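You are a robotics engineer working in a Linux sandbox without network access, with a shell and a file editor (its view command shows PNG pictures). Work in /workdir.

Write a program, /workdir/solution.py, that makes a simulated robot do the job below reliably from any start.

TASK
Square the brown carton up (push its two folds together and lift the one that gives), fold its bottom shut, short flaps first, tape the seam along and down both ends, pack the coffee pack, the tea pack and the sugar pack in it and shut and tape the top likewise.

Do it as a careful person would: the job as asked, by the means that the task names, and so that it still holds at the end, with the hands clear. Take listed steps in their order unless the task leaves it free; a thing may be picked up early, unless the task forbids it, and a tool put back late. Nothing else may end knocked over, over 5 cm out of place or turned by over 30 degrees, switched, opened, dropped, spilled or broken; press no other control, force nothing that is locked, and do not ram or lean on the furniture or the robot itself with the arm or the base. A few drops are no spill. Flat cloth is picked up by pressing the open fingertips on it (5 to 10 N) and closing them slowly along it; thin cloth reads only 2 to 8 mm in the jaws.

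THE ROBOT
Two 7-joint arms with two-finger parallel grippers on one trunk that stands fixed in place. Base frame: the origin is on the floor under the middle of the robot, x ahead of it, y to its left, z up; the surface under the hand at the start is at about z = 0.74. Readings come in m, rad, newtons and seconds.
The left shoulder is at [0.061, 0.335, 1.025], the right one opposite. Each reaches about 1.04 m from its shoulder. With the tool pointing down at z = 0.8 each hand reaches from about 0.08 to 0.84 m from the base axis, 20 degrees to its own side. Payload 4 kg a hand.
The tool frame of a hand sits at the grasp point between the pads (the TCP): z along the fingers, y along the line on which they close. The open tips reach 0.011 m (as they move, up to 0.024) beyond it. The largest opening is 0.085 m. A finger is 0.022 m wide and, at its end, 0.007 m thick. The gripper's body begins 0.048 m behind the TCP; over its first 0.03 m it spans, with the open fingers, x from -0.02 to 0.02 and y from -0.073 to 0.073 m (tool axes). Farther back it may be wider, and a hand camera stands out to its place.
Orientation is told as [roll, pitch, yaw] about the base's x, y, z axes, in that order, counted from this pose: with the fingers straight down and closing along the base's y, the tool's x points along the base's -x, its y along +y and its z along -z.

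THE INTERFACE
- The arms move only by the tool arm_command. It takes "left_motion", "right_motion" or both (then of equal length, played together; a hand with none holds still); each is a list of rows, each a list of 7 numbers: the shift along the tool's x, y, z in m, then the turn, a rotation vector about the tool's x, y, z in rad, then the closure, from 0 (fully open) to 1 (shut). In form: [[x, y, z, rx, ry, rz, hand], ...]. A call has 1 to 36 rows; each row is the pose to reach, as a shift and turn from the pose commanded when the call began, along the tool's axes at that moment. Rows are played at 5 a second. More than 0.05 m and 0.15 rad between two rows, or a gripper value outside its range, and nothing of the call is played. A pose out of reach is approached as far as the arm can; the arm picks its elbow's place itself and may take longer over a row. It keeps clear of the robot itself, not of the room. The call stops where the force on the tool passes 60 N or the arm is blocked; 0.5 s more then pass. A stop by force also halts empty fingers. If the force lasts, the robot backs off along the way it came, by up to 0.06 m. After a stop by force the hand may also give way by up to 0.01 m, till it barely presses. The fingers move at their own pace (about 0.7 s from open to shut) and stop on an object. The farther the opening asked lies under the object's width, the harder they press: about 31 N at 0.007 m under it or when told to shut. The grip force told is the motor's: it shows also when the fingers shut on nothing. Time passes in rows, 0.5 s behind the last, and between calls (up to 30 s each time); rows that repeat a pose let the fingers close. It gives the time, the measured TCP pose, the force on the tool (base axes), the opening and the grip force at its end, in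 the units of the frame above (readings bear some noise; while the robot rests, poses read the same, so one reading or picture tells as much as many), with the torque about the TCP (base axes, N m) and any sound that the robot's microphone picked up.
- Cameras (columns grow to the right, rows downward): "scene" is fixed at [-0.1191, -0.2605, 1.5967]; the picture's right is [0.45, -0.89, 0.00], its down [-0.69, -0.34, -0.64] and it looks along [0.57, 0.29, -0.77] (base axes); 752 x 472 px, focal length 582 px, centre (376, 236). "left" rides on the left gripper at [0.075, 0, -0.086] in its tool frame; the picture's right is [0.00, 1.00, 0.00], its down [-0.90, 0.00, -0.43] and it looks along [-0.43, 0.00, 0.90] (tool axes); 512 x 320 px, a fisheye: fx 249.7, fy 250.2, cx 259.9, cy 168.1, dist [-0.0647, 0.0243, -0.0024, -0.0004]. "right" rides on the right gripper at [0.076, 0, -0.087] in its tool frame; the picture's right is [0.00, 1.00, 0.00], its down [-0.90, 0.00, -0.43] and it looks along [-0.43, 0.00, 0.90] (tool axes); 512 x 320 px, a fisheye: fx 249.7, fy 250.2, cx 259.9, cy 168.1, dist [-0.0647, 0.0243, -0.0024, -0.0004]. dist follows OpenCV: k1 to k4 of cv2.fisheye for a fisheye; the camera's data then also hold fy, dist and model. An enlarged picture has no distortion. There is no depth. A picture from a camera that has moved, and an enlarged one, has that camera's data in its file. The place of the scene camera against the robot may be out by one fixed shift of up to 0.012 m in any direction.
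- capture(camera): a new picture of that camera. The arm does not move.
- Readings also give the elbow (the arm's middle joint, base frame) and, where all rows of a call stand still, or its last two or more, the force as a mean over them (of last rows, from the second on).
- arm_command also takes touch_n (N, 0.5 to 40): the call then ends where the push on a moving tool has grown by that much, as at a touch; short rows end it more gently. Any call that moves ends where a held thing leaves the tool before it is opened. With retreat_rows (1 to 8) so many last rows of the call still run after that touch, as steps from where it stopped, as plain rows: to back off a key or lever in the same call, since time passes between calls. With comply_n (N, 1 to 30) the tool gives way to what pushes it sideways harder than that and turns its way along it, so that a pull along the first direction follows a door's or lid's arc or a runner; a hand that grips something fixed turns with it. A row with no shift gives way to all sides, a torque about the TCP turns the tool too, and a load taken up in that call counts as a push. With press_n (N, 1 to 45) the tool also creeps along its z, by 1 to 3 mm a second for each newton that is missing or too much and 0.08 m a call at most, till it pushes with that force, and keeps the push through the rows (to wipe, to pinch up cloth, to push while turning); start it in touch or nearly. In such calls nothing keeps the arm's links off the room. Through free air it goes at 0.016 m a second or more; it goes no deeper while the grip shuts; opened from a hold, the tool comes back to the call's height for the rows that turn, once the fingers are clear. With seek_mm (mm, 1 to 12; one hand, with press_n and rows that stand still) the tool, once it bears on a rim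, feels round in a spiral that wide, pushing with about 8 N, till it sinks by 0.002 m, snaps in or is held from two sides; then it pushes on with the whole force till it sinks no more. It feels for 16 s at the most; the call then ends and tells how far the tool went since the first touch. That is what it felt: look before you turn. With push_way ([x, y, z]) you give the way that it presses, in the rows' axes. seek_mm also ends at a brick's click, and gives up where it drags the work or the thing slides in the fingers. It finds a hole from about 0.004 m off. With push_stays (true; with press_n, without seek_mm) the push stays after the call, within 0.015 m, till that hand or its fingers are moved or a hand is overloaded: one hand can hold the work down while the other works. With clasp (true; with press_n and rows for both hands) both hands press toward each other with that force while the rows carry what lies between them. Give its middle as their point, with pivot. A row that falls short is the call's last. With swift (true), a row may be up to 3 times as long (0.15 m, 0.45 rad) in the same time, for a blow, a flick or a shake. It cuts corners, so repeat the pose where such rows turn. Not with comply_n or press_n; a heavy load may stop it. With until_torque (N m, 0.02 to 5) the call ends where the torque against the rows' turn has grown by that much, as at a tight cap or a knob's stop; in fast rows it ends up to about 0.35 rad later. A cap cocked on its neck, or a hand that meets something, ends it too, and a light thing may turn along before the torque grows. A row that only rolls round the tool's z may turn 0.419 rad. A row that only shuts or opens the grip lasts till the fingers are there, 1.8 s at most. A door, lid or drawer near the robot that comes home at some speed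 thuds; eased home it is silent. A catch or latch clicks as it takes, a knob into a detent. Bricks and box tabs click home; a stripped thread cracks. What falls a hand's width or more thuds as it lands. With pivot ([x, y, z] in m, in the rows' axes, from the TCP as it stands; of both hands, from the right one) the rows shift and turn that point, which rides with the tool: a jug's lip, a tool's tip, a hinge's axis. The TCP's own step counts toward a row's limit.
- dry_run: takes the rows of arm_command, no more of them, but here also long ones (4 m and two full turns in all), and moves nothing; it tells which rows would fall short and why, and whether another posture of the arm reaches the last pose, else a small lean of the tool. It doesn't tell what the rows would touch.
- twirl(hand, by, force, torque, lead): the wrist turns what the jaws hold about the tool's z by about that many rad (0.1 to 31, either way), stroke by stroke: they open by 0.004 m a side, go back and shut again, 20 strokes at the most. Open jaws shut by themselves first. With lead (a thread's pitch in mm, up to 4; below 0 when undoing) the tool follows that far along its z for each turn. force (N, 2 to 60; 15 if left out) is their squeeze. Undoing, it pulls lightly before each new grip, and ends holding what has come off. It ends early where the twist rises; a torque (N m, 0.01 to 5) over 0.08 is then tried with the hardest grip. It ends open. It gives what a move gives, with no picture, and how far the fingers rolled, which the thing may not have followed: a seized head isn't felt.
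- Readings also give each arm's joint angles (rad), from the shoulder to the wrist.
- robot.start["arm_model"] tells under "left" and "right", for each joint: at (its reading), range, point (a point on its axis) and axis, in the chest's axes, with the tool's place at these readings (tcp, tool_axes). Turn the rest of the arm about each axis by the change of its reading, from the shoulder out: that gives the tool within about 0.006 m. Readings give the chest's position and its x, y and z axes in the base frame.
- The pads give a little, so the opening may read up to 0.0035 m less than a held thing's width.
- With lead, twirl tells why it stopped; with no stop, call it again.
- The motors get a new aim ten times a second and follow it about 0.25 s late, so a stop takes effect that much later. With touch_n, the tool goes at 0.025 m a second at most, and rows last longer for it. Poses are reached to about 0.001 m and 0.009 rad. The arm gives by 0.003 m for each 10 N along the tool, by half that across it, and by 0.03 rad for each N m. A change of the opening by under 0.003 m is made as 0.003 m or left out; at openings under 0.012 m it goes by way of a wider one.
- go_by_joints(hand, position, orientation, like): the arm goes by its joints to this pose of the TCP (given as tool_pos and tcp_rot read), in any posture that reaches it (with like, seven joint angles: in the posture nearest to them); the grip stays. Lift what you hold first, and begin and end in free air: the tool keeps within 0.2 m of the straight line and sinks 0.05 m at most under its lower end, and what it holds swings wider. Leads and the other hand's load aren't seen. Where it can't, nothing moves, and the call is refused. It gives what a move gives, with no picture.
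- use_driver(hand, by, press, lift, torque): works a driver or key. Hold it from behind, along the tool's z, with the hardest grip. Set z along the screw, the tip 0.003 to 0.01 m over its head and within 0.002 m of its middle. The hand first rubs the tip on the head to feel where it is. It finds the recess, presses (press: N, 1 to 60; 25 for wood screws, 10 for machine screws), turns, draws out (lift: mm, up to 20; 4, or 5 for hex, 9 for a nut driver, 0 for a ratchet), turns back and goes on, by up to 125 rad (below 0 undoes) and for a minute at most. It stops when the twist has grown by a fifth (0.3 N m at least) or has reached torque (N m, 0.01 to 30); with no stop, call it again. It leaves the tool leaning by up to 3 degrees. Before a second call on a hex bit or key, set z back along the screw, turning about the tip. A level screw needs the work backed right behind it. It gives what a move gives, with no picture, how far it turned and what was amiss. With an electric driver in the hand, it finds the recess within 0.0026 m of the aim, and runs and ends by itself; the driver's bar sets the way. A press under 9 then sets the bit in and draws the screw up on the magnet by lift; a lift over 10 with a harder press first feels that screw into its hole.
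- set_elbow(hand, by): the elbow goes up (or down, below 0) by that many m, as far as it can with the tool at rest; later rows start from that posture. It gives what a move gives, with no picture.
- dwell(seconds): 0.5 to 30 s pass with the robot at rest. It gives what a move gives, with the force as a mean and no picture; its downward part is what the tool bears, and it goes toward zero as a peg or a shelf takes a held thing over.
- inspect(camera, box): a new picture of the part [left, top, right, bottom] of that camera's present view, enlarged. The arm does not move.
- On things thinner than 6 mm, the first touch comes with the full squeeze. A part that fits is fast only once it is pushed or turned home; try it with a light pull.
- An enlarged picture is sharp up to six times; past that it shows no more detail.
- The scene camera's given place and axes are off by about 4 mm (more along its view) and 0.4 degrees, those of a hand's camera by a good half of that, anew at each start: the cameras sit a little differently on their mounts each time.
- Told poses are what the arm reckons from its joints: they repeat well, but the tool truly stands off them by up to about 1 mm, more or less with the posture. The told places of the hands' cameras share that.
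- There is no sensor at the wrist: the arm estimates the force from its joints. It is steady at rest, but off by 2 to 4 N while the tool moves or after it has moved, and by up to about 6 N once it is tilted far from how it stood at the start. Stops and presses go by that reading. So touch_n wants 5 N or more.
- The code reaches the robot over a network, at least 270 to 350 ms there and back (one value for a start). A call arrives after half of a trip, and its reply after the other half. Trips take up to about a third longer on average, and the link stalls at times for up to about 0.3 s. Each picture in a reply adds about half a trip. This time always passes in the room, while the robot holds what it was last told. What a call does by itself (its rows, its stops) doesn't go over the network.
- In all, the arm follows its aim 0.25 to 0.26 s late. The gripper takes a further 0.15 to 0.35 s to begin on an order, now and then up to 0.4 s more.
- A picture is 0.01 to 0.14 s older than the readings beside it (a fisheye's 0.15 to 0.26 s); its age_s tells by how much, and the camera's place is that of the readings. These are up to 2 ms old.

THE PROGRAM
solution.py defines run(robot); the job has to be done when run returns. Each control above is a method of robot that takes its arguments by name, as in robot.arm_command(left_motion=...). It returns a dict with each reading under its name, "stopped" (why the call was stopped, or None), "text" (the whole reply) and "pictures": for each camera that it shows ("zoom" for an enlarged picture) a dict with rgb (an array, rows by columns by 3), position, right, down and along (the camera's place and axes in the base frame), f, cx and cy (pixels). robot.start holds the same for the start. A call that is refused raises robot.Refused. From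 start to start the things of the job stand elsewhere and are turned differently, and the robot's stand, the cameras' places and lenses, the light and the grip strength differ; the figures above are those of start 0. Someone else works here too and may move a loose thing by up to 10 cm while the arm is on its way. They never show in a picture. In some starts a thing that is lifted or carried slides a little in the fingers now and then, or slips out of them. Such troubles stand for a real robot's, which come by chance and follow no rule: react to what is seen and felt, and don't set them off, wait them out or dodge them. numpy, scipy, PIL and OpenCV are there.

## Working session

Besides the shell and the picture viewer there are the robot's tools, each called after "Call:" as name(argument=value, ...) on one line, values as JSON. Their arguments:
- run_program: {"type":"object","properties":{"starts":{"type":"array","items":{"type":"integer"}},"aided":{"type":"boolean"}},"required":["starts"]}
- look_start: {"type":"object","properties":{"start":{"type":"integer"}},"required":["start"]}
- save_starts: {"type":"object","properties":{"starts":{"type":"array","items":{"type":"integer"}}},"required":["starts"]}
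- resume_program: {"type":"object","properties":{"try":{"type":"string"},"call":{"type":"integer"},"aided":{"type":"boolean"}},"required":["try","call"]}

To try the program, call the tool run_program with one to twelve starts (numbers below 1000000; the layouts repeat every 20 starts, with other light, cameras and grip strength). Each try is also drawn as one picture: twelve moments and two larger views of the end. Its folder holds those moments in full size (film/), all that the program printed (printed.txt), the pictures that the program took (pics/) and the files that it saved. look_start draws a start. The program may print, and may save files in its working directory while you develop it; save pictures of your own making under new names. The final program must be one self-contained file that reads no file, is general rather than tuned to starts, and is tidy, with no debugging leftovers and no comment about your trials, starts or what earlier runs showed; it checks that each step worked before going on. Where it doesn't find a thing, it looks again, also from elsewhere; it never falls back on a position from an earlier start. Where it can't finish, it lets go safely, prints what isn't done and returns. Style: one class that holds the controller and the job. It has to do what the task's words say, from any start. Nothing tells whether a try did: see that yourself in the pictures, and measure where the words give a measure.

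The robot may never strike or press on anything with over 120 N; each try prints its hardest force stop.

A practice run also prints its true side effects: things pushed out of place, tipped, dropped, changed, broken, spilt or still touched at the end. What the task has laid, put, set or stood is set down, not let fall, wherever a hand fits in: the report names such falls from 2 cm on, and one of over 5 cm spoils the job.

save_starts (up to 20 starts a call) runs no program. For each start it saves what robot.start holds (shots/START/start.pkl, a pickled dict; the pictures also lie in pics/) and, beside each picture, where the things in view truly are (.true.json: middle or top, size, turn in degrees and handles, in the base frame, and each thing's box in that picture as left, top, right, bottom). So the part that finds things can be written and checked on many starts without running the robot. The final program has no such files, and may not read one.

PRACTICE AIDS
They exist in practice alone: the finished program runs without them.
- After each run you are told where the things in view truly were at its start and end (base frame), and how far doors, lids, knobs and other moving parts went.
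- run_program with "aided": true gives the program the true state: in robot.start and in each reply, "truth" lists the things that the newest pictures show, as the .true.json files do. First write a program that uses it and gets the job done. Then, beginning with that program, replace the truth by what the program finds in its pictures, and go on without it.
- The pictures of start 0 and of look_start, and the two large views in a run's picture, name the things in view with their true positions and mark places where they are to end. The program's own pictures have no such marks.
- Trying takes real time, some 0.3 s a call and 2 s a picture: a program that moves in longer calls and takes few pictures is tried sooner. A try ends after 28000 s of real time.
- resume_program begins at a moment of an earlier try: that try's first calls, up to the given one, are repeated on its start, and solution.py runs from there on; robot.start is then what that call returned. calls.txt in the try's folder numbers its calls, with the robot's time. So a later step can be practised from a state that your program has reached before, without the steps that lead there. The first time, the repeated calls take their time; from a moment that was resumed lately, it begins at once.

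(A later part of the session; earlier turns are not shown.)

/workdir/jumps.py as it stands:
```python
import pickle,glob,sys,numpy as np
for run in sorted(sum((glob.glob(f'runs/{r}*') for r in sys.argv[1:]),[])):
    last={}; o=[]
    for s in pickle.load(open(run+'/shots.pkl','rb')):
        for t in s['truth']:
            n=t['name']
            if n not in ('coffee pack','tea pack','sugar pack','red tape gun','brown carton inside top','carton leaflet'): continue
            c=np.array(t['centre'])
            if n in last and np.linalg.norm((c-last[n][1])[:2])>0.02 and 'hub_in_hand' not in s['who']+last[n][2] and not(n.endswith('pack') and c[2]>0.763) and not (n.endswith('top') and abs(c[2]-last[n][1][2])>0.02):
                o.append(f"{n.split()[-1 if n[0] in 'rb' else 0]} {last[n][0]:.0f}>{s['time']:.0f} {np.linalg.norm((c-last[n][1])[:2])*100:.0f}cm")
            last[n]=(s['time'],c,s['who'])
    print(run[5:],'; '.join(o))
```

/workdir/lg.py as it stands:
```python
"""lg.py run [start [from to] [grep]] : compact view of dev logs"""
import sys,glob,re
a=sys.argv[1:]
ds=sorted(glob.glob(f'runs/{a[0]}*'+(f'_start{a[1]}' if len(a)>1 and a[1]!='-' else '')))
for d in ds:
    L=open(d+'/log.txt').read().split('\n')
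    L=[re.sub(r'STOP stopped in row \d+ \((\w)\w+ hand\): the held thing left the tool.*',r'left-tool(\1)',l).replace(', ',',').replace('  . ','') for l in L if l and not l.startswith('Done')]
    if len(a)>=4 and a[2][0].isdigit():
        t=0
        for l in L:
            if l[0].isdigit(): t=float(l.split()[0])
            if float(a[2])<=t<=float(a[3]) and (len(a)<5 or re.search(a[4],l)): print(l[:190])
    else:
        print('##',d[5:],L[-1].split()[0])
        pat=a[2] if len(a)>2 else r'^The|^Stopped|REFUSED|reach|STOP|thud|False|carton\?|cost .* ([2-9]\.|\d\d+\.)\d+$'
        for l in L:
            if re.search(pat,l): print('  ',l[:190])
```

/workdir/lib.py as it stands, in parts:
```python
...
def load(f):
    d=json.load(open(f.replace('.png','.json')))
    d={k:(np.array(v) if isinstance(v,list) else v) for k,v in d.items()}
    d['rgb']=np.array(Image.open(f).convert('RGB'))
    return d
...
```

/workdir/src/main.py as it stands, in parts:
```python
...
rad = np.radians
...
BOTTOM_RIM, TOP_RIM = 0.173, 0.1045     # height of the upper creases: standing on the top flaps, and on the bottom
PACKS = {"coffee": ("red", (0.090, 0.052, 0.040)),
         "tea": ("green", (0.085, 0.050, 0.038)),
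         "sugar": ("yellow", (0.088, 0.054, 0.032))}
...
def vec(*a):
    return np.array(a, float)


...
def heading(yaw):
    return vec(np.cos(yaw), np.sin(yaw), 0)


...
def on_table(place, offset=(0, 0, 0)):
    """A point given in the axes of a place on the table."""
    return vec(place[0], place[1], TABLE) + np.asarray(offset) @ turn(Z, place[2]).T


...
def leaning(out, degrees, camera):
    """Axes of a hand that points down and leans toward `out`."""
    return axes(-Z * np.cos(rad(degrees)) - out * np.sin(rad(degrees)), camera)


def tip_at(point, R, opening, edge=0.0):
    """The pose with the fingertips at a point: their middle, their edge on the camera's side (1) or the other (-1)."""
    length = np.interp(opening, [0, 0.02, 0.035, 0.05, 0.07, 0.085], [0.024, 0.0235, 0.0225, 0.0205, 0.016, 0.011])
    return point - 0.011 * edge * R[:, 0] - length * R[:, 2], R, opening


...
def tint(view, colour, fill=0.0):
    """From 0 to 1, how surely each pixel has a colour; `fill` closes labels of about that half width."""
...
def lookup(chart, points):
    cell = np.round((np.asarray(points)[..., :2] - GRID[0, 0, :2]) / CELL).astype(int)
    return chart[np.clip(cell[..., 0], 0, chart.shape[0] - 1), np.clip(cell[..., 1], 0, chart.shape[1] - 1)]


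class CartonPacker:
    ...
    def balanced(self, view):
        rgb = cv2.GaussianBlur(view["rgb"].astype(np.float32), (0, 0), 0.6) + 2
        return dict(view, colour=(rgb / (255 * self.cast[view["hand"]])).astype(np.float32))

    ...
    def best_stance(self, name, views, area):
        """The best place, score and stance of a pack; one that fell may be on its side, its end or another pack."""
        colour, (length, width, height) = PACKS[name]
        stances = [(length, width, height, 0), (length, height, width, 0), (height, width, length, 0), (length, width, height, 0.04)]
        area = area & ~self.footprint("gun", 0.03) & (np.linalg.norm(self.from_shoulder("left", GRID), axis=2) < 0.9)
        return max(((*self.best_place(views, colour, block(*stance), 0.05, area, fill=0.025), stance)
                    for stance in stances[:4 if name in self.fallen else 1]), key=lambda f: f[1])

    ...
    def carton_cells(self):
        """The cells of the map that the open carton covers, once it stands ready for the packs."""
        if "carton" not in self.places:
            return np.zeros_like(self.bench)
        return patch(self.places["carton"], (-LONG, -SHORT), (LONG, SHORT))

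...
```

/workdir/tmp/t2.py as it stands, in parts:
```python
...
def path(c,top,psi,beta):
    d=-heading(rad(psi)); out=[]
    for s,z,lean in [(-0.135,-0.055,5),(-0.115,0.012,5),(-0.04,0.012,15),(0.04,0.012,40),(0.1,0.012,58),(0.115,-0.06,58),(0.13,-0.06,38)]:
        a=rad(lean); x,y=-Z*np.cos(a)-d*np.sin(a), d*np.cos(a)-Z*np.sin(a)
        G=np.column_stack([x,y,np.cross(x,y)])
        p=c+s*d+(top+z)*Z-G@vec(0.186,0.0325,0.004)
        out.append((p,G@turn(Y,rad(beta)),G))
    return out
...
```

View /workdir/tmp/a.png

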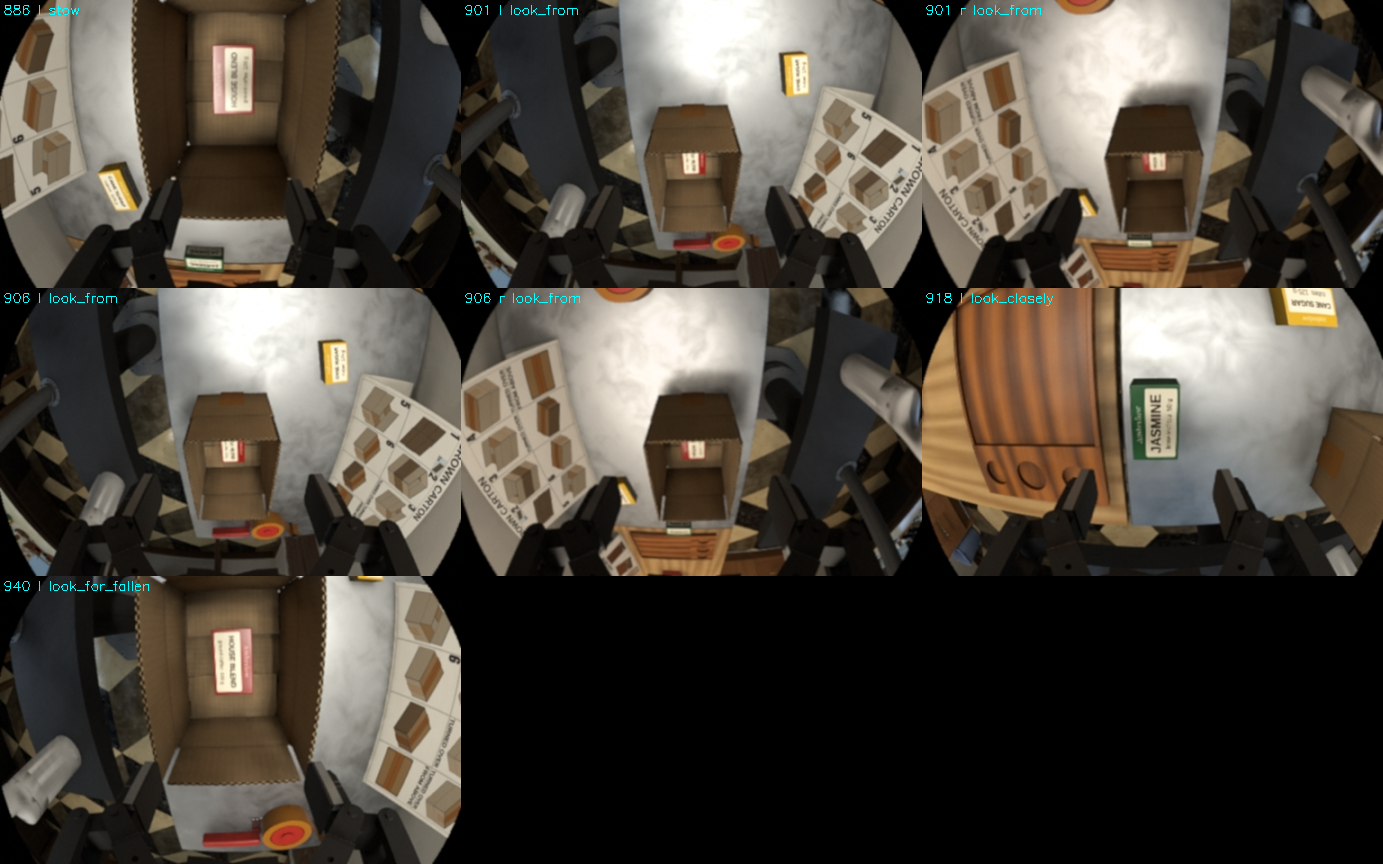

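```bash
cd /workdir; python3 jumps.py 052 2>&1 | head -20; python3 lg.py 052 132 453 540; grep -h "roll_to" runs/052*/log.txt runs/04[678]*/log.txt | awk 'NR%2==1' | sed 's/, /,/g; s/  \. roll_to//' | cut -c1-110 | head -90
```

```text
052_start105 tea 55>86 3cm
052_start113 coffee 52>82 9cm
052_start119 sugar 59>88 28cm; coffee 88>120 3cm
052_start121 coffee 56>87 7cm
052_start122 coffee 58>90 6cm
052_start126 tea 57>90 3cm; tea 918>940 4cm; tea 1015>1044 26cm; tea 1083>1113 25cm; tea 1153>1183 25cm; tea 1222>1251 25cm
052_start132 sugar 56>83 5cm; coffee 83>114 19cm
052_start134 
453 carton [0.4499,-0.0197,-0.0065] [0.81,0.7,0.71,0.67,0.61,0.53] true [0.45,-0.092,0.861] 0 bbf=52 bw=90 fbf=52 lbf=88 lw=90 rbf=89 rw=90
464 find gun True [0.54,-0.364,0.439] [1.0,0.27] err [3.2,3.3] 0.1
472 tape l[0.3928,-0.0209,0.9344] F[2.2,2.2,7.9] w0.0619
474 grip_gun r[0.4877,-0.4176,0.8705] F[0.6,0.8,2.0] w0.0504
475 grip_gun r[0.4875,-0.4178,0.8247] F[-0.1,0.3,1.3] w0.0504
477 grip_gun r[0.4876,-0.4178,0.8115] F[0.7,-0.2,1.3] w0.0504 ! touch
478 grip_gun r[0.4841,-0.4193,0.8249] F[0.8,0.0,0.4] w0.0504
481 grip_gun r[0.4848,-0.4197,0.7696] F[0.9,0.7,2.4] w0.0504
483 hub [ 72.2 -27.2 -25. ] T [-0.13 -0.22  0.2 ] grip 23.1
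492 tape r[0.4491,-0.2506,0.9497] F[0.7,-1.1,-4.0] w0.0221
492 hub [ 73.6 -26.8 -19.7] T [0.11 0.74 0.39] grip 22.9
496 tape r[0.6103,-0.0215,1.0302] F[1.8,0.3,-4.5] w0.0221
496 hub [ 73.5 -27.8 -19.4] T [-0.19  0.6   0.4 ] grip 23.2
500 tape r[0.5817,-0.0226,1.0504] F[3.4,-2.0,-4.2] w0.0231 ! heard: rip
505 tape r[0.5731,-0.021,1.1052] F[2.0,-0.4,2.5] w0.0221 ! heard: rip,rip,rip
509 roll_to r[0.5105,-0.0205,1.1045] F[2.4,0.7,4.9] w0.0221 ! heard: rip,rip
511 tape l[0.3929,0.2007,1.0582] F[1.0,2.3,-0.8] w0.0603
517 roll_to r[0.3946,-0.0204,1.1041] F[1.2,-0.9,6.1] w0.0221 ! heard: rip,rip,rip,rip
519 tape r[0.4073,-0.0199,1.1807] F[-2.0,-0.7,-2.9] w0.0221 ! heard: snap
522 tape r[0.4504,-0.2514,0.9499] F[-0.1,0.2,-1.6] w0.0221
530 tape r[0.4859,-0.428,0.7776] F[2.0,1.1,-2.2] w0.0221
530 hub [ 73.9 -27.8 -21.5] T [-0.24 -0.51  0.09] grip 22.8
532 lay_gun_down r[0.4849,-0.4288,0.7704] F[3.4,-0.7,0.4] w0.0221 ! touch
536 lay_gun_down r[0.4818,-0.4268,0.94] F[1.7,0.9,1.2] w0.0497
536 find gun True [0.541,-0.37,0.452] [1.0,0.19] err [3.1,4.2] -0.1
475  r[0.5157,-0.0468,1.0999] F[-0.1,1.6,4.8] w0.0221 ! heard: rip,rip,rip
689  r[0.5148,-0.0471,1.0997] F[0.6,1.1,4.5] w0.0221 ! heard: rip,rip,rip
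1229  r[0.5153,-0.0448,1.0303] F[0.3,0.3,5.8] w0.0221 ! heard: rip,rip,rip
1442  r[0.5151,-0.0458,1.0309] F[1.3,0.6,4.0] w0.0221 ! heard: rip,rip,rip
472  r[0.5134,-0.0782,1.0999] F[0.1,-2.0,5.4] w0.022 ! heard: rip,rip,rip
687  r[0.5131,-0.0779,1.0997] F[-2.0,0.2,4.3] w0.022 ! heard: rip,rip,rip
1222  r[0.5137,-0.0798,1.0303] F[-0.3,-0.9,3.9] w0.022 ! heard: rip,rip,rip
1437  r[0.5137,-0.081,1.0309] F[-0.3,-1.1,3.7] w0.022 ! heard: rip,rip,rip
509  r[0.5097,-0.0004,1.0983] F[-0.2,0.4,4.8] w0.0221 ! heard: rip,rip
723  r[0.509,-0.0011,1.0988] F[0.5,-0.3,3.5] w0.0221 ! heard: rip,rip
1325  r[0.5105,0.0022,1.0295] F[-0.4,-0.1,3.4] w0.0221 ! heard: rip,rip
1541  r[0.5096,0.0008,1.0299] F[-0.4,-0.7,2.7] w0.0221 ! heard: rip,rip
467  r[0.4858,-0.1203,1.0992] F[-1.1,0.3,1.8] w0.0221 ! heard: rip,rip
677  r[0.4844,-0.1219,1.0987] F[1.2,-0.8,3.0] w0.0221 ! heard: rip,rip
1203  r[0.4847,-0.1218,1.0295] F[0.4,-0.4,3.5] w0.0221 ! heard: rip,rip
1416  r[0.4834,-0.1214,1.0297] F[0.5,0.3,6.4] w0.0221 ! heard: rip,rip
474  r[0.5461,0.0403,1.1012] F[1.6,-4.2,3.4] w0.0219 ! heard: rip,rip
689  r[0.5457,0.0349,1.1026] F[2.3,-5.1,5.2] w0.0219 ! heard: rip,rip
1330  r[0.5457,0.0352,1.0337] F[1.4,-5.4,2.3] w0.0219 ! heard: rip,rip
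1546  r[0.545,0.0333,1.0357] F[3.6,-4.9,4.2] w0.0219 ! heard: rip,rip
474  r[0.5123,-0.1417,1.1019] F[2.5,0.7,5.5] w0.022 ! heard: rip,rip,rip
683  r[0.511,-0.1446,1.1061] F[4.0,0.7,2.6] w0.022 ! heard: rip,rip
509  r[0.5105,-0.0205,1.1045] F[2.4,0.7,4.9] w0.0221 ! heard: rip,rip
728  r[0.5152,-0.0207,1.0959] F[7.3,-1.2,6.2] w0.0255 ! heard: snap,rip
435  r[0.5064,-0.0887,1.0998] F[0.0,0.1,4.5] w0.0221 ! heard: rip,rip,rip
648  r[0.5054,-0.0888,1.1002] F[0.2,0.0,5.7] w0.0221 ! heard: rip,rip,rip
1190  r[0.5065,-0.0887,1.0306] F[0.8,-0.2,5.9] w0.0221 ! heard: rip,rip,rip
1402  r[0.5055,-0.0905,1.0308] F[0.2,-0.1,3.8] w0.0221 ! heard: rip,rip,rip
498  r[0.4576,0.0102,1.1031] F[6.1,2.3,4.5] w0.0218 ! heard: rip,rip,rip
710  r[0.447,0.0026,1.1045] F[4.3,2.6,4.2] w0.0218 ! heard: rip,rip
1291  r[0.4572,0.0103,1.0335] F[5.7,1.2,3.9] w0.0218 ! heard: rip,rip,rip
1655  r[0.4572,0.0126,1.0338] F[6.6,1.6,4.0] w0.0218 ! heard: rip,rip,rip
506  r[0.481,-0.1243,1.0982] F[0.6,0.9,4.2] w0.022 ! heard: rip,rip
717  r[0.4797,-0.1244,1.0981] F[0.6,1.6,5.1] w0.022 ! heard: rip,rip
1235  r[0.4719,-0.1255,1.0341] F[0.2,2.2,4.5] w0.022 ! heard: rip,rip,rip
1447  r[0.4746,-0.127,1.0298] F[0.3,1.3,4.7] w0.022 ! heard: rip,rip,rip
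466  r[0.5179,-0.1222,1.1003] F[-1.4,-0.1,4.6] w0.022 ! heard: rip,rip,rip
677  r[0.514,-0.1342,1.1002] F[-3.1,-0.8,5.2] w0.022 ! heard: rip,rip
1277  r[0.5083,-0.145,1.0311] F[-2.2,-0.5,3.6] w0.022 ! heard: rip,rip
1656  r[0.507,-0.1465,1.0319] F[-2.3,-0.4,5.2] w0.022 ! heard: rip,rip
563  r[0.5138,-0.1485,1.1032] F[2.7,-0.8,2.9] w0.0218 ! heard: rip,rip
824  r[0.5068,-0.1351,1.1039] F[2.9,-2.0,3.4] w0.0218 ! heard: rip,rip
488  r[0.548,-0.117,1.1002] F[3.0,-4.3,6.3] w0.022 ! heard: rip,rip
696  r[0.5458,-0.1114,1.0988] F[2.1,-0.5,3.9] w0.022 ! heard: rip,rip
1170  r[0.5438,-0.1184,1.0296] F[4.4,-1.4,8.1] w0.022 ! heard: rip,rip
1378  r[0.5431,-0.1176,1.0304] F[4.4,-2.4,5.5] w0.022 ! heard: rip,rip
590  r[0.5092,-0.0256,1.1006] F[2.5,2.6,5.3] w0.022 ! heard: rip,rip,rip
803  r[0.51,-0.0279,1.0997] F[2.1,2.6,5.0] w0.022 ! heard: rip,rip
1286  r[0.5078,-0.0189,1.0312] F[2.1,1.7,3.6] w0.022 ! heard: rip,rip
1501  r[0.5085,-0.0298,1.0309] F[2.6,2.8,7.4] w0.022 ! heard: rip,rip
468  r[0.5102,-0.0863,1.103] F[4.1,0.3,3.8] w0.022 ! heard: rip,rip
736  r[0.5077,-0.0921,1.1024] F[3.9,-0.5,3.5] w0.022 ! heard: rip,rip,rip
1273  r[0.5079,-0.0866,1.0332] F[3.3,-0.9,3.5] w0.022 ! heard: rip,rip,rip
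1539  r[0.509,-0.0859,1.0342] F[3.9,-1.1,4.3] w0.022 ! heard: rip,rip,rip
423  r[0.4499,-0.1675,1.1001] F[2.8,-1.1,4.2] w0.0221 ! heard: rip,rip
630  r[0.4497,-0.1712,1.1002] F[3.1,-0.9,6.2] w0.0221 ! heard: rip,rip,rip
476  r[0.512,-0.1394,1.1045] F[4.0,-1.5,3.7] w0.0218 ! heard: rip,rip
745  r[0.511,-0.1401,1.1038] F[1.6,-1.9,3.5] w0.0218 ! heard: rip,rip
423  r[0.5058,-0.1425,1.1023] F[0.4,0.1,5.2] w0.0218 ! heard: rip,rip
628  r[0.5049,-0.1437,1.1029] F[1.1,0.9,5.5] w0.0218 ! heard: rip,rip
1110  r[0.5048,-0.1456,1.036] F[0.8,2.1,6.5] w0.0218 ! heard: rip,rip,rip
1317  r[0.5052,-0.1466,1.0324] F[-1.9,-1.8,2.0] w0.0218 ! heard: rip,rip
481  r[0.5114,-0.0118,1.0992] F[0.8,0.6,4.2] w0.022 ! heard: rip,rip
499  r[0.5148,-0.08,1.0992] F[-1.0,-1.8,3.4] w0.022 ! heard: rip,rip,rip
712  r[0.5137,-0.0784,1.0996] F[0.8,-2.4,4.3] w0.022 ! heard: snap,rip,rip,rip
804  r[0.5132,-0.0782,1.0988] F[-1.1,-0.9,3.9] w0.022 ! heard: snap,rip,rip,rip
898  r[0.5134,-0.0781,1.099] F[-0.6,-1.9,3.1] w0.022 ! heard: snap,rip,rip,rip
990  r[0.5132,-0.0784,1.099] F[-0.5,-1.5,4.8] w0.022 ! heard: snap,rip,rip,rip
1082  r[0.5135,-0.0783,1.0991] F[0.1,-1.6,4.6] w0.022 ! heard: snap,rip,rip,rip
1176  r[0.5137,-0.0789,1.0993] F[-1.3,-3.2,4.3] w0.022 ! heard: rip,rip,rip
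1389  r[0.5134,-0.0777,1.099] F[-0.4,-1.7,3.9] w0.022 ! heard: snap,rip,rip,rip
1481  r[0.5131,-0.0774,1.0989] F[-1.9,-1.8,3.9] w0.022 ! heard: rip,rip,rip
1974  r[0.5139,-0.0818,1.0296] F[-0.3,-1.7,5.6] w0.022 ! heard: rip,rip,rip
2187  r[0.5137,-0.0807,1.0299] F[-1.9,-2.2,3.8] w0.022 ! heard: snap,rip,rip,rip
2280  r[0.5132,-0.0807,1.0302] F[-0.4,-1.2,3.6] w0.022 ! heard: rip,rip,rip
2494  r[0.5138,-0.081,1.0302] F[-0.5,-0.7,3.3] w0.022 ! heard: rip,rip,rip
2907  r[0.5143,-0.0815,1.0313] F[-1.6,-0.8,4.0] w0.022 ! heard: snap,rip,rip,rip
3002  r[0.5142,-0.0813,1.0302] F[-0.4,-0.4,3.4] w0.022 ! heard: snap,rip,rip,rip
3167  r[0.5138,-0.0806,1.0304] F[-0.9,-0.8,5.8] w0.022 ! heard: rip,rip,rip
462  r[0.5079,-0.0869,1.0989] F[3.2,4.3,4.8] w0.022 ! heard: rip,rip,rip
673  r[0.5059,-0.0867,1.1042] F[3.5,4.4,4.6] w0.022 ! heard: rip,rip,rip
488  r[0.5113,-0.073,1.1038] F[-2.9,-1.8,5.5] w0.022 ! heard: rip,rip
697  r[0.512,-0.0728,1.1046] F[-3.9,-2.1,3.5] w0.022 ! heard: rip,rip
1184  r[0.5118,-0.0717,1.0342] F[-3.3,-1.2,6.0] w0.022 ! heard: rip,rip,rip
1396  r[0.5113,-0.0746,1.0353] F[-1.6,-1.4,4.6] w0.022 ! heard: rip,rip
1488  r[0.5114,-0.0746,1.0353] F[-4.7,0.1,3.2] w0.022 ! heard: rip,rip
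454  r[0.5132,-0.0406,1.1026] F[3.5,1.5,1.5] w0.022 ! heard: rip,rip
658  r[0.5119,-0.0431,1.1021] F[0.6,0.3,4.7] w0.022 ! heard: rip,rip,rip
1029  r[0.5116,-0.042,1.103] F[0.7,2.6,4.2] w0.022 ! heard: rip,rip
1624  r[0.5129,-0.0447,1.0331] F[2.5,3.2,4.2] w0.022 ! heard: rip,rip,rip
```

```bash
cd /workdir; awk '$2>710 && $2<742' runs/052_start132/calls.txt | cut -c1-150; cat tmp/x_wall.py | head -40; cp solution.py tmp/sol_052.py
```

```text
227 711.3 s arm_command
228 711.7 s capture
229 716.4 s arm_command
230 716.7 s capture
231 720.2 s arm_command
232 724.5 s arm_command
233 728.5 s arm_command
234 731.0 s arm_command
235 737.2 s arm_command
236 740.0 s arm_command

def extra(self):
    rim = BOTTOM_RIM
    def hold(up):
        return tip_at(on_table(place, vec(-0.06, 0, rim + up)), leaning(-X, 25, X), 0.06, -1)
    def gun(x, up, y=0.0, lean=0):
        R = turn(Z, place[2]) @ turn(Y, rad(lean)) @ axes(Y, -Z)
        return self.seated((on_table(place, vec(x, y, rim + up)) - R @ ROLLER, R))
    place, swing, self.slid = self.settle(rim, 0), self.swing(), np.zeros(3)
    low = 0.035 - rim
    self.find_gun([*swing, gun(0.13, low), gun(-0.09, 0.01)])
    self.approach({"left": [hold(0.1), hold(0)]})
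    self.move("left", hold(0.06), hold(-0.0055), speed=0.05)
    self.places["gun"] = self.places["gun"] - 0.002 * heading(self.places["gun"][2])
    self.grip_gun()
    self.move("right", *swing, speed=0.12, spin=0.5)
    self.gun_slid()
    self.move("right", gun(0.13, low, -0.13), gun(0.13, low), speed=0.12)
    for x, lean in ((0.103, 0), (0.099, 0), (0.095, 0), (0.089, 0), (0.103, -6), (0.099, -6), (0.103, -12), (0.107, -12), (0.103, 0)):
        self.note("variant", x, lean)
        self.move("right", gun(0.13, -0.082, 0, lean), speed=0.12)
        self.call("dwell", seconds=0.5)
        self.move("right", gun(0.119, -0.082, 0, lean), gun(x, -0.072, 0, lean), gun(x, -0.062, 0, lean), speed=0.02)
        self.call("dwell", seconds=0.5)
        self.move("right", gun(x, -0.015, 0, lean), speed=0.02)
        self.call("dwell", seconds=0.5)
        self.hub_in_hand()
        self.move("right", gun(0.13, -0.015, 0, lean), gun(0.14, 0.09, 0, 0), speed=0.1)
    self.look("right")
```

```bash
cd /workdir; cat > solution.py <<'EOF'
import numpy as np, pickle
def run(robot):
    for cam in ("scene","left","right"):
        r=robot.capture(camera=cam)
        if cam=="scene":
            for t in r["truth"]:
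                if t["name"] in("brown carton","red tape gun") or "roller" in t["name"]: print(t)
            print(r["right_tool_pos"],r["right_force"],r["right_ft_torque"],r["left_force"],r["left_tool_pos"],r["right_gripper_width"])
    robot.inspect(camera="scene",box=[200,60,480,300])
EOF
```

```text
(no output)
```

Call:
resume_program(try="052_start132", call=232, aided=true)

```text
start 132: the program crashed; ended at 725 s after 1 calls; force stops 0; side effects: carton back bottom is still touched; carton front bottom is still touched; tape gun is still touched; picture: runs/053_start132/film.png
truly, at the start (base frame, m): brown carton middle [0.547, -0.066, 0.742], turned -103.0 degrees; coffee pack middle [0.369, 0.11, 0.76], turned 2.0 degrees; brown carton inside top [0.504, -0.056, 0.813], turned -103.0 degrees; tea pack middle [0.356, 0.227, 0.759], turned 166.0 degrees; sugar pack middle [0.531, 0.14, 0.756], turned -40.0 degrees; brown carton back wall middle [0.515, -0.202, 0.751], turned to 178.0 degrees (shut 90.0, open 0.0); brown carton right wall middle [0.508, -0.232, 0.744], turned to 2.0 degrees (shut 90.0, open 0.0); brown carton back bottom flap middle [0.431, -0.182, 0.751], turned to 0.0 degrees (shut 90.0, open 0.0); brown carton back top flap middle [0.599, -0.222, 0.751], turned to 0.0 degrees (shut 90.0, open 0.0); brown carton right bottom flap middle [0.428, -0.212, 0.744], turned to -0.0 degrees (shut 90.0, open 0.0); red tape gun middle [0.507, -0.392, 0.769], turned 25.0 degrees; brown carton front bottom flap middle [0.464, -0.046, 0.742], turned to 0.0 degrees (shut 90.0, open 0.0); brown carton left wall middle [0.554, -0.037, 0.748], turned to 2.0 degrees (shut 90.0, open 0.0); brown carton front top flap middle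 [0.631, -0.086, 0.742], turned to 0.0 degrees (shut 90.0, open 0.0); brown carton left bottom flap middle [0.474, -0.018, 0.748], turned to 0.0 degrees (shut 90.0, open 0.0); brown carton left top flap middle [0.635, -0.056, 0.748], turned to 0.0 degrees (shut 90.0, open 0.0)
truly, at the end (base frame, m): brown carton middle [0.441, 0.05, 0.861], turned 178.0 degrees; coffee pack middle [0.459, 0.275, 0.76], turned 0.0 degrees; brown carton inside top [0.439, -0.022, 0.906], turned 178.0 degrees; tea pack middle [0.356, 0.227, 0.759], turned 166.0 degrees; sugar pack middle [0.533, 0.185, 0.756], turned 0.0 degrees; red tape gun middle [0.592, -0.019, 1.069], turned 79.0 degrees; brown carton front bottom flap middle [0.44, 0.014, 0.913], turned to 88.7 degrees (shut 90.0, open 0.0); brown carton back bottom flap middle [0.438, -0.058, 0.913], turned to 88.5 degrees (shut 90.0, open 0.0); brown carton right wall middle [0.337, -0.019, 0.861], turned to 90.0 degrees (shut 90.0, open 0.0); brown carton back wall middle [0.437, -0.094, 0.861], turned to 90.0 degrees (shut 90.0, open 0.0); brown carton left bottom flap middle [0.505, -0.024, 0.908], turned to 89.6 degrees (shut 90.0, open 0.0); brown carton left wall middle [0.541, -0.025, 0.861], turned to 90.0 degrees (shut 90.0, open 0.0); brown carton right top flap middle [0.337, -0.019, 0.779], turned to -0.0 degrees (shut 90.0, open 0.0); brown carton front top flap middle [0.441, 0.05, 0.775], turned to 0.4 degrees (shut 90.0, open 0.0); brown carton back top flap middle [0.437, -0.093, 0.775], turned to 1.2 degrees (shut 90.0, open 0.0); brown carton left top flap middle [0.541, -0.025, 0.779], turned to 0.0 degrees (shut 90.0, open 0.0)
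truly, parts that move: brown carton back wall turns from 90 (shut) to 0 (open) degrees: 178 at the start, 46.8 to 178 on the way, 90 at the end; brown carton right wall turns from 90 (shut) to 0 (open) degrees: 2 at the start, 2 to 133.2 on the way, 90 at the end; brown carton back bottom flap turns from 90 (shut) to 0 (open) degrees: 0 at the start, 0 to 90.3 on the way, 88.5 at the end; brown carton back top flap turns from 90 (shut) to 0 (open) degrees: 0 at the start, -0.4 to 1.5 on the way, 1.2 at the end; brown carton right bottom flap turns from 90 (shut) to 0 (open) degrees: -0 at the start, -0 to 149.1 on the way, 89.6 at the end; brown carton front bottom flap turns from 90 (shut) to 0 (open) degrees: 0 at the start, 0 to 90.3 on the way, 88.7 at the end; brown carton left wall turns from 90 (shut) to 0 (open) degrees: 2 at the start, 2 to 133.2 on the way, 90 at the end; brown carton front top flap turns from 90 (shut) to 0 (open) degrees: 0 at the start, 0 to 1.1 on the way, 0.4 at the end
{'name': 'brown carton', 'centre': [0.441, 0.05, 0.861], 'size': [0.2, 0.101, 0.004], 'yaw': 178.0, 'tilt': 90, 'foot_top_z': [0.811, 0.912]}
{'name': 'red tape gun', 'centre': [0.592, -0.019, 1.069], 'size': [0.307, 0.125, 0.058], 'yaw': 77.0, 'tilt': 91, 'foot_top_z': [0.915, 1.223], 'handles': [[0.574, -0.02, 1.162]]}
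Traceback (most recent call last):
  File "solution.py", line 8, in run
    print(r["right_tool_pos"],r["right_force"],r["right_ft_torque"],r["left_force"],r["left_tool_pos"],r["right_gripper_width"])
          ~^^^^^^^^^^^^^^^^^^
KeyError: 'right_tool_pos'
```

```bash
cd /workdir; cat > solution.py <<'EOF'
import numpy as np, pickle
def run(robot):
    r=robot.capture(camera="scene")
    for t in r["truth"]:
        if t["name"] in("brown carton inside top","red tape gun","brown carton left wall"): print(t)
    r=robot.dwell(seconds=0.5)
    print(r["right_tool_pos"],r["right_force"],r["right_ft_torque"],r["left_force"],r["left_tool_pos"],r["right_gripper_width"])
    robot.capture(camera="left"); robot.capture(camera="right")
    robot.inspect(camera="scene",box=[200,60,480,300])
EOF
```

```text
(no output)
```

Call:
resume_program(try="052_start132", call=230, aided=true)

```text
start 132: the program ran to its end; ended at 721 s after 5 calls; force stops 0; side effects: carton back bottom is still touched; carton front bottom is still touched; tape gun is still touched; picture: runs/054_start132/film.png
truly, at the start (base frame, m): brown carton middle [0.547, -0.066, 0.742], turned -103.0 degrees; coffee pack middle [0.369, 0.11, 0.76], turned 2.0 degrees; brown carton inside top [0.504, -0.056, 0.813], turned -103.0 degrees; tea pack middle [0.356, 0.227, 0.759], turned 166.0 degrees; sugar pack middle [0.531, 0.14, 0.756], turned -40.0 degrees; brown carton back wall middle [0.515, -0.202, 0.751], turned to 178.0 degrees (shut 90.0, open 0.0); brown carton right wall middle [0.508, -0.232, 0.744], turned to 2.0 degrees (shut 90.0, open 0.0); brown carton back bottom flap middle [0.431, -0.182, 0.751], turned to 0.0 degrees (shut 90.0, open 0.0);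 brown carton back top flap middle [0.599, -0.222, 0.751], turned to 0.0 degrees (shut 90.0, open 0.0); brown carton right bottom flap middle [0.428, -0.212, 0.744], turned to -0.0 degrees (shut 90.0, open 0.0); red tape gun middle [0.507, -0.392, 0.769], turned 25.0 degrees; brown carton front bottom flap middle [0.464, -0.046, 0.742], turned to 0.0 degrees (shut 90.0, open 0.0); brown carton left wall middle [0.554, -0.037, 0.748], turned to 2.0 degrees (shut 90.0, open 0.0); brown carton front top flap middle [0.631, -0.086, 0.742], turned to 0.0 degrees (shut 90.0, open 0.0); brown carton left bottom flap middle [0.474, -0.018, 0.748], turned to 0.0 degrees (shut 90.0, open 0.0); brown carton left top flap middle [0.635, -0.056, 0.748], turned to 0.0 degrees (shut 90.0, open 0.0)
truly, at the end (base frame, m): brown carton middle [0.45, 0.051, 0.861], turned 180.0 degrees; coffee pack middle [0.459, 0.275, 0.76], turned 0.0 degrees; brown carton inside top [0.45, -0.02, 0.906], turned 180.0 degrees; tea pack middle [0.356, 0.227, 0.759], turned 166.0 degrees; sugar pack middle [0.533, 0.185, 0.756], turned 0.0 degrees; brown carton right bottom flap middle [0.384, -0.02, 0.908], turned to 89.6 degrees (shut 90.0, open 0.0); red tape gun middle [0.63, -0.019, 0.996], turned 136.0 degrees; brown carton front bottom flap middle [0.45, 0.016, 0.913], turned to 88.7 degrees (shut 90.0, open 0.0); brown carton back bottom flap middle [0.45, -0.057, 0.913], turned to 88.6 degrees (shut 90.0, open 0.0); brown carton back wall middle [0.45, -0.092, 0.861], turned to 90.0 degrees (shut 90.0, open 0.0); brown carton left bottom flap middle [0.516, -0.021, 0.908], turned to 89.6 degrees (shut 90.0, open 0.0); brown carton right top flap middle [0.348, -0.02, 0.779], turned to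 -0.0 degrees (shut 90.0, open 0.0); brown carton left wall middle [0.552, -0.021, 0.861], turned to 90.0 degrees (shut 90.0, open 0.0); brown carton back top flap middle [0.45, -0.092, 0.775], turned to 1.2 degrees (shut 90.0, open 0.0); brown carton left top flap middle [0.552, -0.021, 0.779], turned to 0.0 degrees (shut 90.0, open 0.0); carton leaflet middle [0.784, -0.135, 0.873], turned -90.0 degrees
truly, parts that move: brown carton back wall turns from 90 (shut) to 0 (open) degrees: 178 at the start, 46.8 to 178 on the way, 90 at the end; brown carton right wall turns from 90 (shut) to 0 (open) degrees: 2 at the start, 2 to 133.2 on the way, 90 at the end; brown carton back bottom flap turns from 90 (shut) to 0 (open) degrees: 0 at the start, 0 to 90.3 on the way, 88.6 at the end; brown carton back top flap turns from 90 (shut) to 0 (open) degrees: 0 at the start, -0.4 to 1.5 on the way, 1.2 at the end; brown carton right bottom flap turns from 90 (shut) to 0 (open) degrees: -0 at the start, -0 to 149.1 on the way, 89.6 at the end; brown carton front bottom flap turns from 90 (shut) to 0 (open) degrees: 0 at the start, 0 to 90.3 on the way, 88.7 at the end; brown carton left wall turns from 90 (shut) to 0 (open) degrees: 2 at the start, 2 to 133.2 on the way, 90 at the end; brown carton front top flap turns from 90 (shut) to 0 (open) degrees: 0 at the start, 0 to 1.1 on the way, 0.2 at the end
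{'name': 'red tape gun', 'centre': [0.63, -0.019, 0.996], 'size': [0.307, 0.125, 0.058], 'yaw': 136.0, 'tilt': 90, 'foot_top_z': [0.842, 1.149], 'handles': [[0.613, -0.02, 1.089]]}
{'name': 'brown carton left wall', 'centre': [0.552, -0.021, 0.861], 'moves': 'turns', 'axis': [0.0, 0.0, 1.0], 'pivot': [0.55, -0.091, 0.861], 'now': 90.0, 'shut_open': [90.0, 0.0]}
[0.6127, -0.0204, 1.0288] [-1.2, -0.5, -3.2] [-0.87, 0.24, -0.23] [-1.6, 1.9, 1.8] [0.3923, -0.0201, 0.9363] 0.0221
```

```bash
cd /workdir; grep -h "tape l" runs/052*/log.txt | awk 'NR%2==1' | sed 's/, /,/g; s/  \. tape//' | cut -c1-110 | head -30; ls runs/054_start132/pics; python3 - <<'EOF'
import sys; sys.path.insert(0,'src')
from main import *
print(tip_at(on_table(vec(.45,0,0), vec(-0.06, 0, BOTTOM_RIM -0.0055)), leaning(-X, 25, X), 0.06, -1))
EOF
```

```text
443  l[0.3955,-0.0445,0.9351] F[-2.0,1.0,10.9] w0.06
479  l[0.3954,0.1768,1.0539] F[-0.5,-1.4,-1.4] w0.0584
691  l[0.3947,0.0017,0.9836] F[-0.5,-2.0,-0.5] w0.06 ! STOP stopped in row 3 (left hand): the held thing left 
1197  l[0.395,-0.0468,0.8657] F[-0.6,-1.2,10.9] w0.0608
1411  l[0.3947,-0.047,0.8659] F[-1.3,0.6,9.3] w0.0605
1447  l[0.3947,0.1743,0.9853] F[-0.6,-0.8,-1.1] w0.0592
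473  l[0.3925,-0.0336,0.9827] F[1.0,-2.2,-1.0] w0.0597 ! STOP stopped in row 3 (left hand): the held thing lef
655  l[0.3921,-0.0809,0.9347] F[-0.5,0.3,10.3] w0.0619
691  l[0.3918,0.1409,1.0548] F[1.5,-2.2,-1.6] w0.0608
1224  l[0.394,0.1438,0.9855] F[1.3,-3.2,0.1] w0.0597
1440  l[0.3928,0.1424,0.9856] F[1.0,-2.4,-0.5] w0.0604
510  l[0.3887,0.0507,0.9831] F[0.3,-2.3,1.1] w0.0595 ! STOP stopped in row 3 (left hand): the held thing left 
691  l[0.3894,0.0014,0.935] F[0.8,-2.4,12.3] w0.0612
727  l[0.3886,0.2223,1.0544] F[0.9,-2.6,0.2] w0.0595
1327  l[0.3905,0.0497,0.9153] F[-1.0,-3.2,0.5] w0.0595 ! STOP stopped in row 3 (left hand): the held thing lef
1509  l[0.3894,0.0015,0.8658] F[-1.7,-0.8,10.2] w0.0612
435  l[0.3655,-0.1201,0.9347] F[-2.9,-0.3,13.7] w0.0616
471  l[0.3654,0.1019,1.0538] F[-1.7,0.6,0.6] w0.0605
680  l[0.3646,0.0987,1.0542] F[-5.7,0.9,-0.1] w0.0605
1206  l[0.3643,0.0981,0.9857] F[-2.2,-0.6,3.9] w0.0599 ! heard: rip
1418  l[0.3633,0.0981,0.9858] F[-2.7,1.1,1.5] w0.0599
476  l[0.4252,0.086,0.9831] F[-0.7,0.1,-0.2] w0.0609 ! heard: rip | STOP stopped in row 3 (left hand): the hel
656  l[0.4255,0.034,0.9347] F[-2.2,1.0,11.0] w0.0604
1298  l[0.4253,0.0369,0.8665] F[-5.3,2.5,15.8] w0.0553
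1334  l[0.4259,0.2588,0.9854] F[-0.1,-0.9,-0.8] w0.06
1548  l[0.4251,0.2571,0.9859] F[-0.6,0.5,-1.4] w0.06
476  l[0.392,0.078,1.0548] F[-0.3,-1.5,-0.7] w0.0605
686  l[0.3906,0.0788,1.0538] F[0.9,-0.3,0.8] w0.0608
511  l[0.3929,0.2007,1.0582] F[1.0,2.3,-0.8] w0.0603
731  l[0.3917,0.201,1.0596] F[0.2,2.3,-2.4] w0.0603
275_right.json
275_right.png
276_scene.json
276_scene.png
278_left.json
278_left.png
279_right.json
279_right.png
280_zoom.json
280_zoom.png
(array([0.3922566 , 0.        , 0.92868892]), array([[ 0.90630779,  0.        ,  0.42261826],
       [ 0.        , -1.        ,  0.        ],
       [ 0.42261826,  0.        , -0.90630779]]), 0.06)
```

```bash
cd /workdir; cp src/main.py tmp/main_052.py; cat > tmp/b1.py <<'EOF'
import sys,glob,pickle,numpy as np
sys.path.insert(0,'src'); import main as M
from main import *
for d in sorted(sum([glob.glob(f'runs/{r}*') for r in sys.argv[1:]],[])):
    try: S=pickle.load(open(d+'/shots.pkl','rb'))
    except: continue
    out=[]
    for s in S:
        if 'stow' in s['who'][:1] or 'look_inside' in s['who'][:1]:
            T={t['name']:t for t in s['truth']}
            c=T.get('brown carton')
            if not c: continue
            yaw=rad(c['yaw']); cc=vec(*c['centre'])+0.0718*heading(yaw+np.pi/2)
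            if abs(cc[0]-c['centre'][0])<0.03: continue
            o=[]
            for n in PACKS:
                t=T.get(n+' pack')
                if t and abs(t['centre'][1]-cc[1])<0.1 and abs(t['centre'][0]-cc[0])<0.16: o.append(f"{n[0]}{(t['centre'][1]-cc[1])*1e3:.0f},{(t['centre'][0]-cc[0])*1e3:.0f}")
            out=o
    print(d[5:],out)
EOF
python3 tmp/b1.py 052 046 047; python3 lg.py 052 - 'stowed' | tr '\n' ' ' | sed 's/##/\n/g'
```

```text
046_start100 ['c41,-146', 't-53,-146', 's-10,-145']
046_start101 ['c39,-144', 't-52,-143', 's-10,-143']
046_start104 ['c46,-143', 't-47,-148', 's-7,-145']
046_start106 ['c41,-140', 't-52,-143', 's-10,-142']
046_start107 ['c50,-142', 't-47,-146', 's-6,-144']
046_start108 ['c42,-146', 't-54,-146', 's-12,-145']
046_start109 ['c46,-147', 't-54,-146', 's-12,-145']
046_start118 []
047_start106 []
047_start110 ['c50,-145', 't-45,-147', 's-3,-146']
047_start112 []
047_start113 ['c40,146', 't-50,145', 's-9,146']
047_start114 ['c48,-145', 't-49,-145', 's-9,-144']
047_start116 ['c50,-144', 't-50,-146', 's-7,-145']
047_start117 ['c47,-143', 't-48,-145', 's-9,-144']
047_start118 ['c43,-142', 't-46,-143', 's-3,-142']
052_start105 ['c48,-142', 't-46,-141', 's-7,-142']
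052_start113 ['c40,-142', 't-50,-143', 's-7,-142']
052_start119 ['c47,-146', 't-49,-147', 's-7,-147']
052_start121 ['c46,-142', 't-52,-140', 's-10,-142']
052_start122 ['c53,-145', 't-48,-145', 's-8,-146']
052_start126 ['c-9,-143']
052_start132 []
052_start134 ['c44,-143', 't-49,-145', 's-7,-145']

 052_start105 1547    912 stowed coffee True [0.86] [0.454,0.003,0.767]    961 stowed tea True [0.98] [0.456,-0.091,0.766]    1005 stowed sugar True [0.44] [0.455,-0.052,0.802] 
 052_start113 1541    907 stowed coffee True [0.97] [0.455,-0.035,0.767]    952 stowed tea True [0.85] [0.454,-0.125,0.766]    999 stowed sugar True [0.75] [0.455,-0.082,0.802] 
 052_start119 1646    1000 stowed coffee True [0.86] [0.449,0.047,0.767]    1051 stowed tea True [0.96] [0.448,-0.05,0.766]    1099 stowed sugar True [0.53] [0.448,-0.008,0.802] 
 052_start121 1518    893 stowed coffee True [0.95] [0.424,-0.071,0.767]    938 stowed tea True [0.94] [0.427,-0.17,0.766]    980 stowed sugar True [0.85] [0.425,-0.128,0.802] 
 052_start122 1650    907 stowed coffee True [0.94] [0.48,0.085,0.767]    952 stowed tea True [1.0] [0.481,-0.016,0.766]    1105 stowed sugar True [0.91] [0.48,0.024,0.803] 
 052_start126 Stopped,because    901 stowed coffee True [0.54] [0.45,-0.149,0.767] 
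 052_start132 Stopped,because 
 052_start134 1506    870 stowed coffee True [0.99] [0.444,-0.045,0.767]    921 stowed tea True [0.94] [0.441,-0.139,0.766]    967 stowed sugar True [0.95] [0.442,-0.097,0.802] 
```

```bash
cd /workdir; cat > tmp/b2.py <<'EOF'
import sys,glob,pickle,numpy as np,cv2
sys.path.insert(0,'src'); import main as M
from main import *
ims=[]
for d in sorted(sum([glob.glob(f'runs/{r}*') for r in sys.argv[1:]],[])):
    try: S=pickle.load(open(d+'/shots.pkl','rb')); st=pickle.load(open(d+'/state7.pkl','rb'))[1]
    except: continue
    J=CartonPacker.__new__(CartonPacker); J.__dict__.update(st); J.fallen=set(PACKS); J.stances={}
    V=[s for s in S if 'stow' in s['who'][:1] or 'look_inside' in s['who'][:1]]
    out=[]
    for s in V[-3:]:
        v=J.balanced(s['view']); T={t['name']:t for t in s['truth']}; o=[]
        for n in PACKS:
            p,sc,stn=J.best_stance(n,[v],J.carton_cells()); t=T.get(n+' pack')
            ins=t and lookup(J.carton_cells(),vec(*t['centre']))
            if sc>0.3 or ins: o.append(f"{n[0]}{'' if ins else '!'}{sc:.2f}/{stn[2]*1e3:.0f}+{stn[3]*1e3:.0f}"+(f"({(p[1]-t['centre'][1])*1e3:.0f})" if ins else ''))
        out.append(' '.join(o))
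    if V: ims.append(np.hstack([v['rgb'][:220,150:370],(np.dstack([tint(v,'yellow')]*3)*255).astype(np.uint8)[:220,150:370]]))
    print(d[5:],' | '.join(out))
ims=ims[:16]
while len(ims)%4: ims.append(ims[0]*0)
cv2.imwrite('tmp/a.png',np.vstack([np.hstack(ims[i:i+4]) for i in range(0,len(ims),4)])[...,::-1])
EOF
python3 tmp/b2.py 052 046 047
```

```text
046_start100 c0.75/40+0(-1) | c0.72/40+0(-2) t0.94/38+0(-3) | c0.57/90+0(22) t0.26/38+0(-8) s0.83/88+0(26)
046_start101 c0.97/40+0(7) | c0.78/40+0(-3) t1.00/38+0(-6) | c0.67/90+0(19) t0.32/38+0(-4) s0.75/32+40(-3)
046_start104 c0.71/90+0(-23) | c0.54/40+0(21) t0.96/38+0(-4) | c0.56/90+0(22) t0.67/85+0(53) s0.61/88+0(25)
046_start106 c0.91/40+0(3) | c0.76/40+0(-3) t0.99/38+0(-4) | c0.57/40+0(1) t0.25/50+0(2) s0.71/88+0(26)
046_start107 c0.91/40+0(2) | c0.83/40+0(-0) t1.00/38+0(-2) | c0.69/90+0(21) t0.30/38+0(-2) s0.77/88+0(27)
046_start108 c0.92/40+0(3) | c0.83/40+0(-0) t1.00/38+0(-0) | c0.60/90+0(23) t0.29/38+0(-1) s0.83/88+0(28)
046_start109 c0.85/40+0(-0) | c0.82/40+0(2) t0.98/38+0(-1) | c0.60/40+0(6) t0.21/38+0(-11) s0.70/88+0(28)
047_start110 c0.87/40+0(4) | c0.83/40+0(-1) t0.99/38+0(-3) s!0.33/32+0 | c0.63/90+0(21) t0.31/38+0(-2) s0.75/88+0(25)
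047_start113 c0.91/40+0(5) | c0.77/40+0(-3) t0.90/38+0(-8) | c0.54/40+0(-0) t0.25/38+0(-4) s0.73/32+40(-3)
047_start116 c0.78/40+0(1) | c0.67/40+0(16) t0.94/38+0(1) | c0.65/90+0(21) t0.40/85+0(49) s0.65/88+0(28)
047_start117 c0.87/40+0(4) | c0.71/90+0(-12) t1.00/38+0(-1) | c0.49/90+0(22) t0.28/38+0(0) s0.80/88+0(28)
047_start118 c0.72/40+0(5) | c0.72/40+0(-4) t1.00/38+0(-8) | c0.41/90+0(29) t0.25/50+0(-3) s0.81/88+0(23)
052_start105 c0.80/40+0(2) | c0.83/40+0(0) t0.98/38+0(-2) s!0.33/54+0 | c0.60/90+0(22) t0.23/50+0(2) s0.38/32+40(1)
052_start113 c0.94/40+0(6) | c0.78/40+0(-2) t0.93/38+0(-8) | c0.51/90+0(19) t0.23/38+0(-3) s0.72/32+40(-3)
052_start119 c0.78/40+0(1) | c0.75/40+0(-1) t1.00/38+0(-4) | c0.62/90+0(20) t0.25/38+0(-3) s0.51/32+40(-1)
052_start121 c0.90/40+0(2) | c0.68/40+0(19) t0.95/38+0(-1) | c0.54/90+0(16) t0.24/38+0(-5) s0.71/88+0(27)
052_start122 c0.91/40+0(-2) | c0.79/40+0(3) t1.00/38+0(2) | c0.60/40+0(6) t0.30/38+0(-0) s0.78/88+0(31)
052_start134 c0.95/40+0(4) | c0.83/40+0(-3) t1.00/38+0(-3) | c0.66/90+0(19) t0.32/38+0(-5) s0.79/88+0(25)
```

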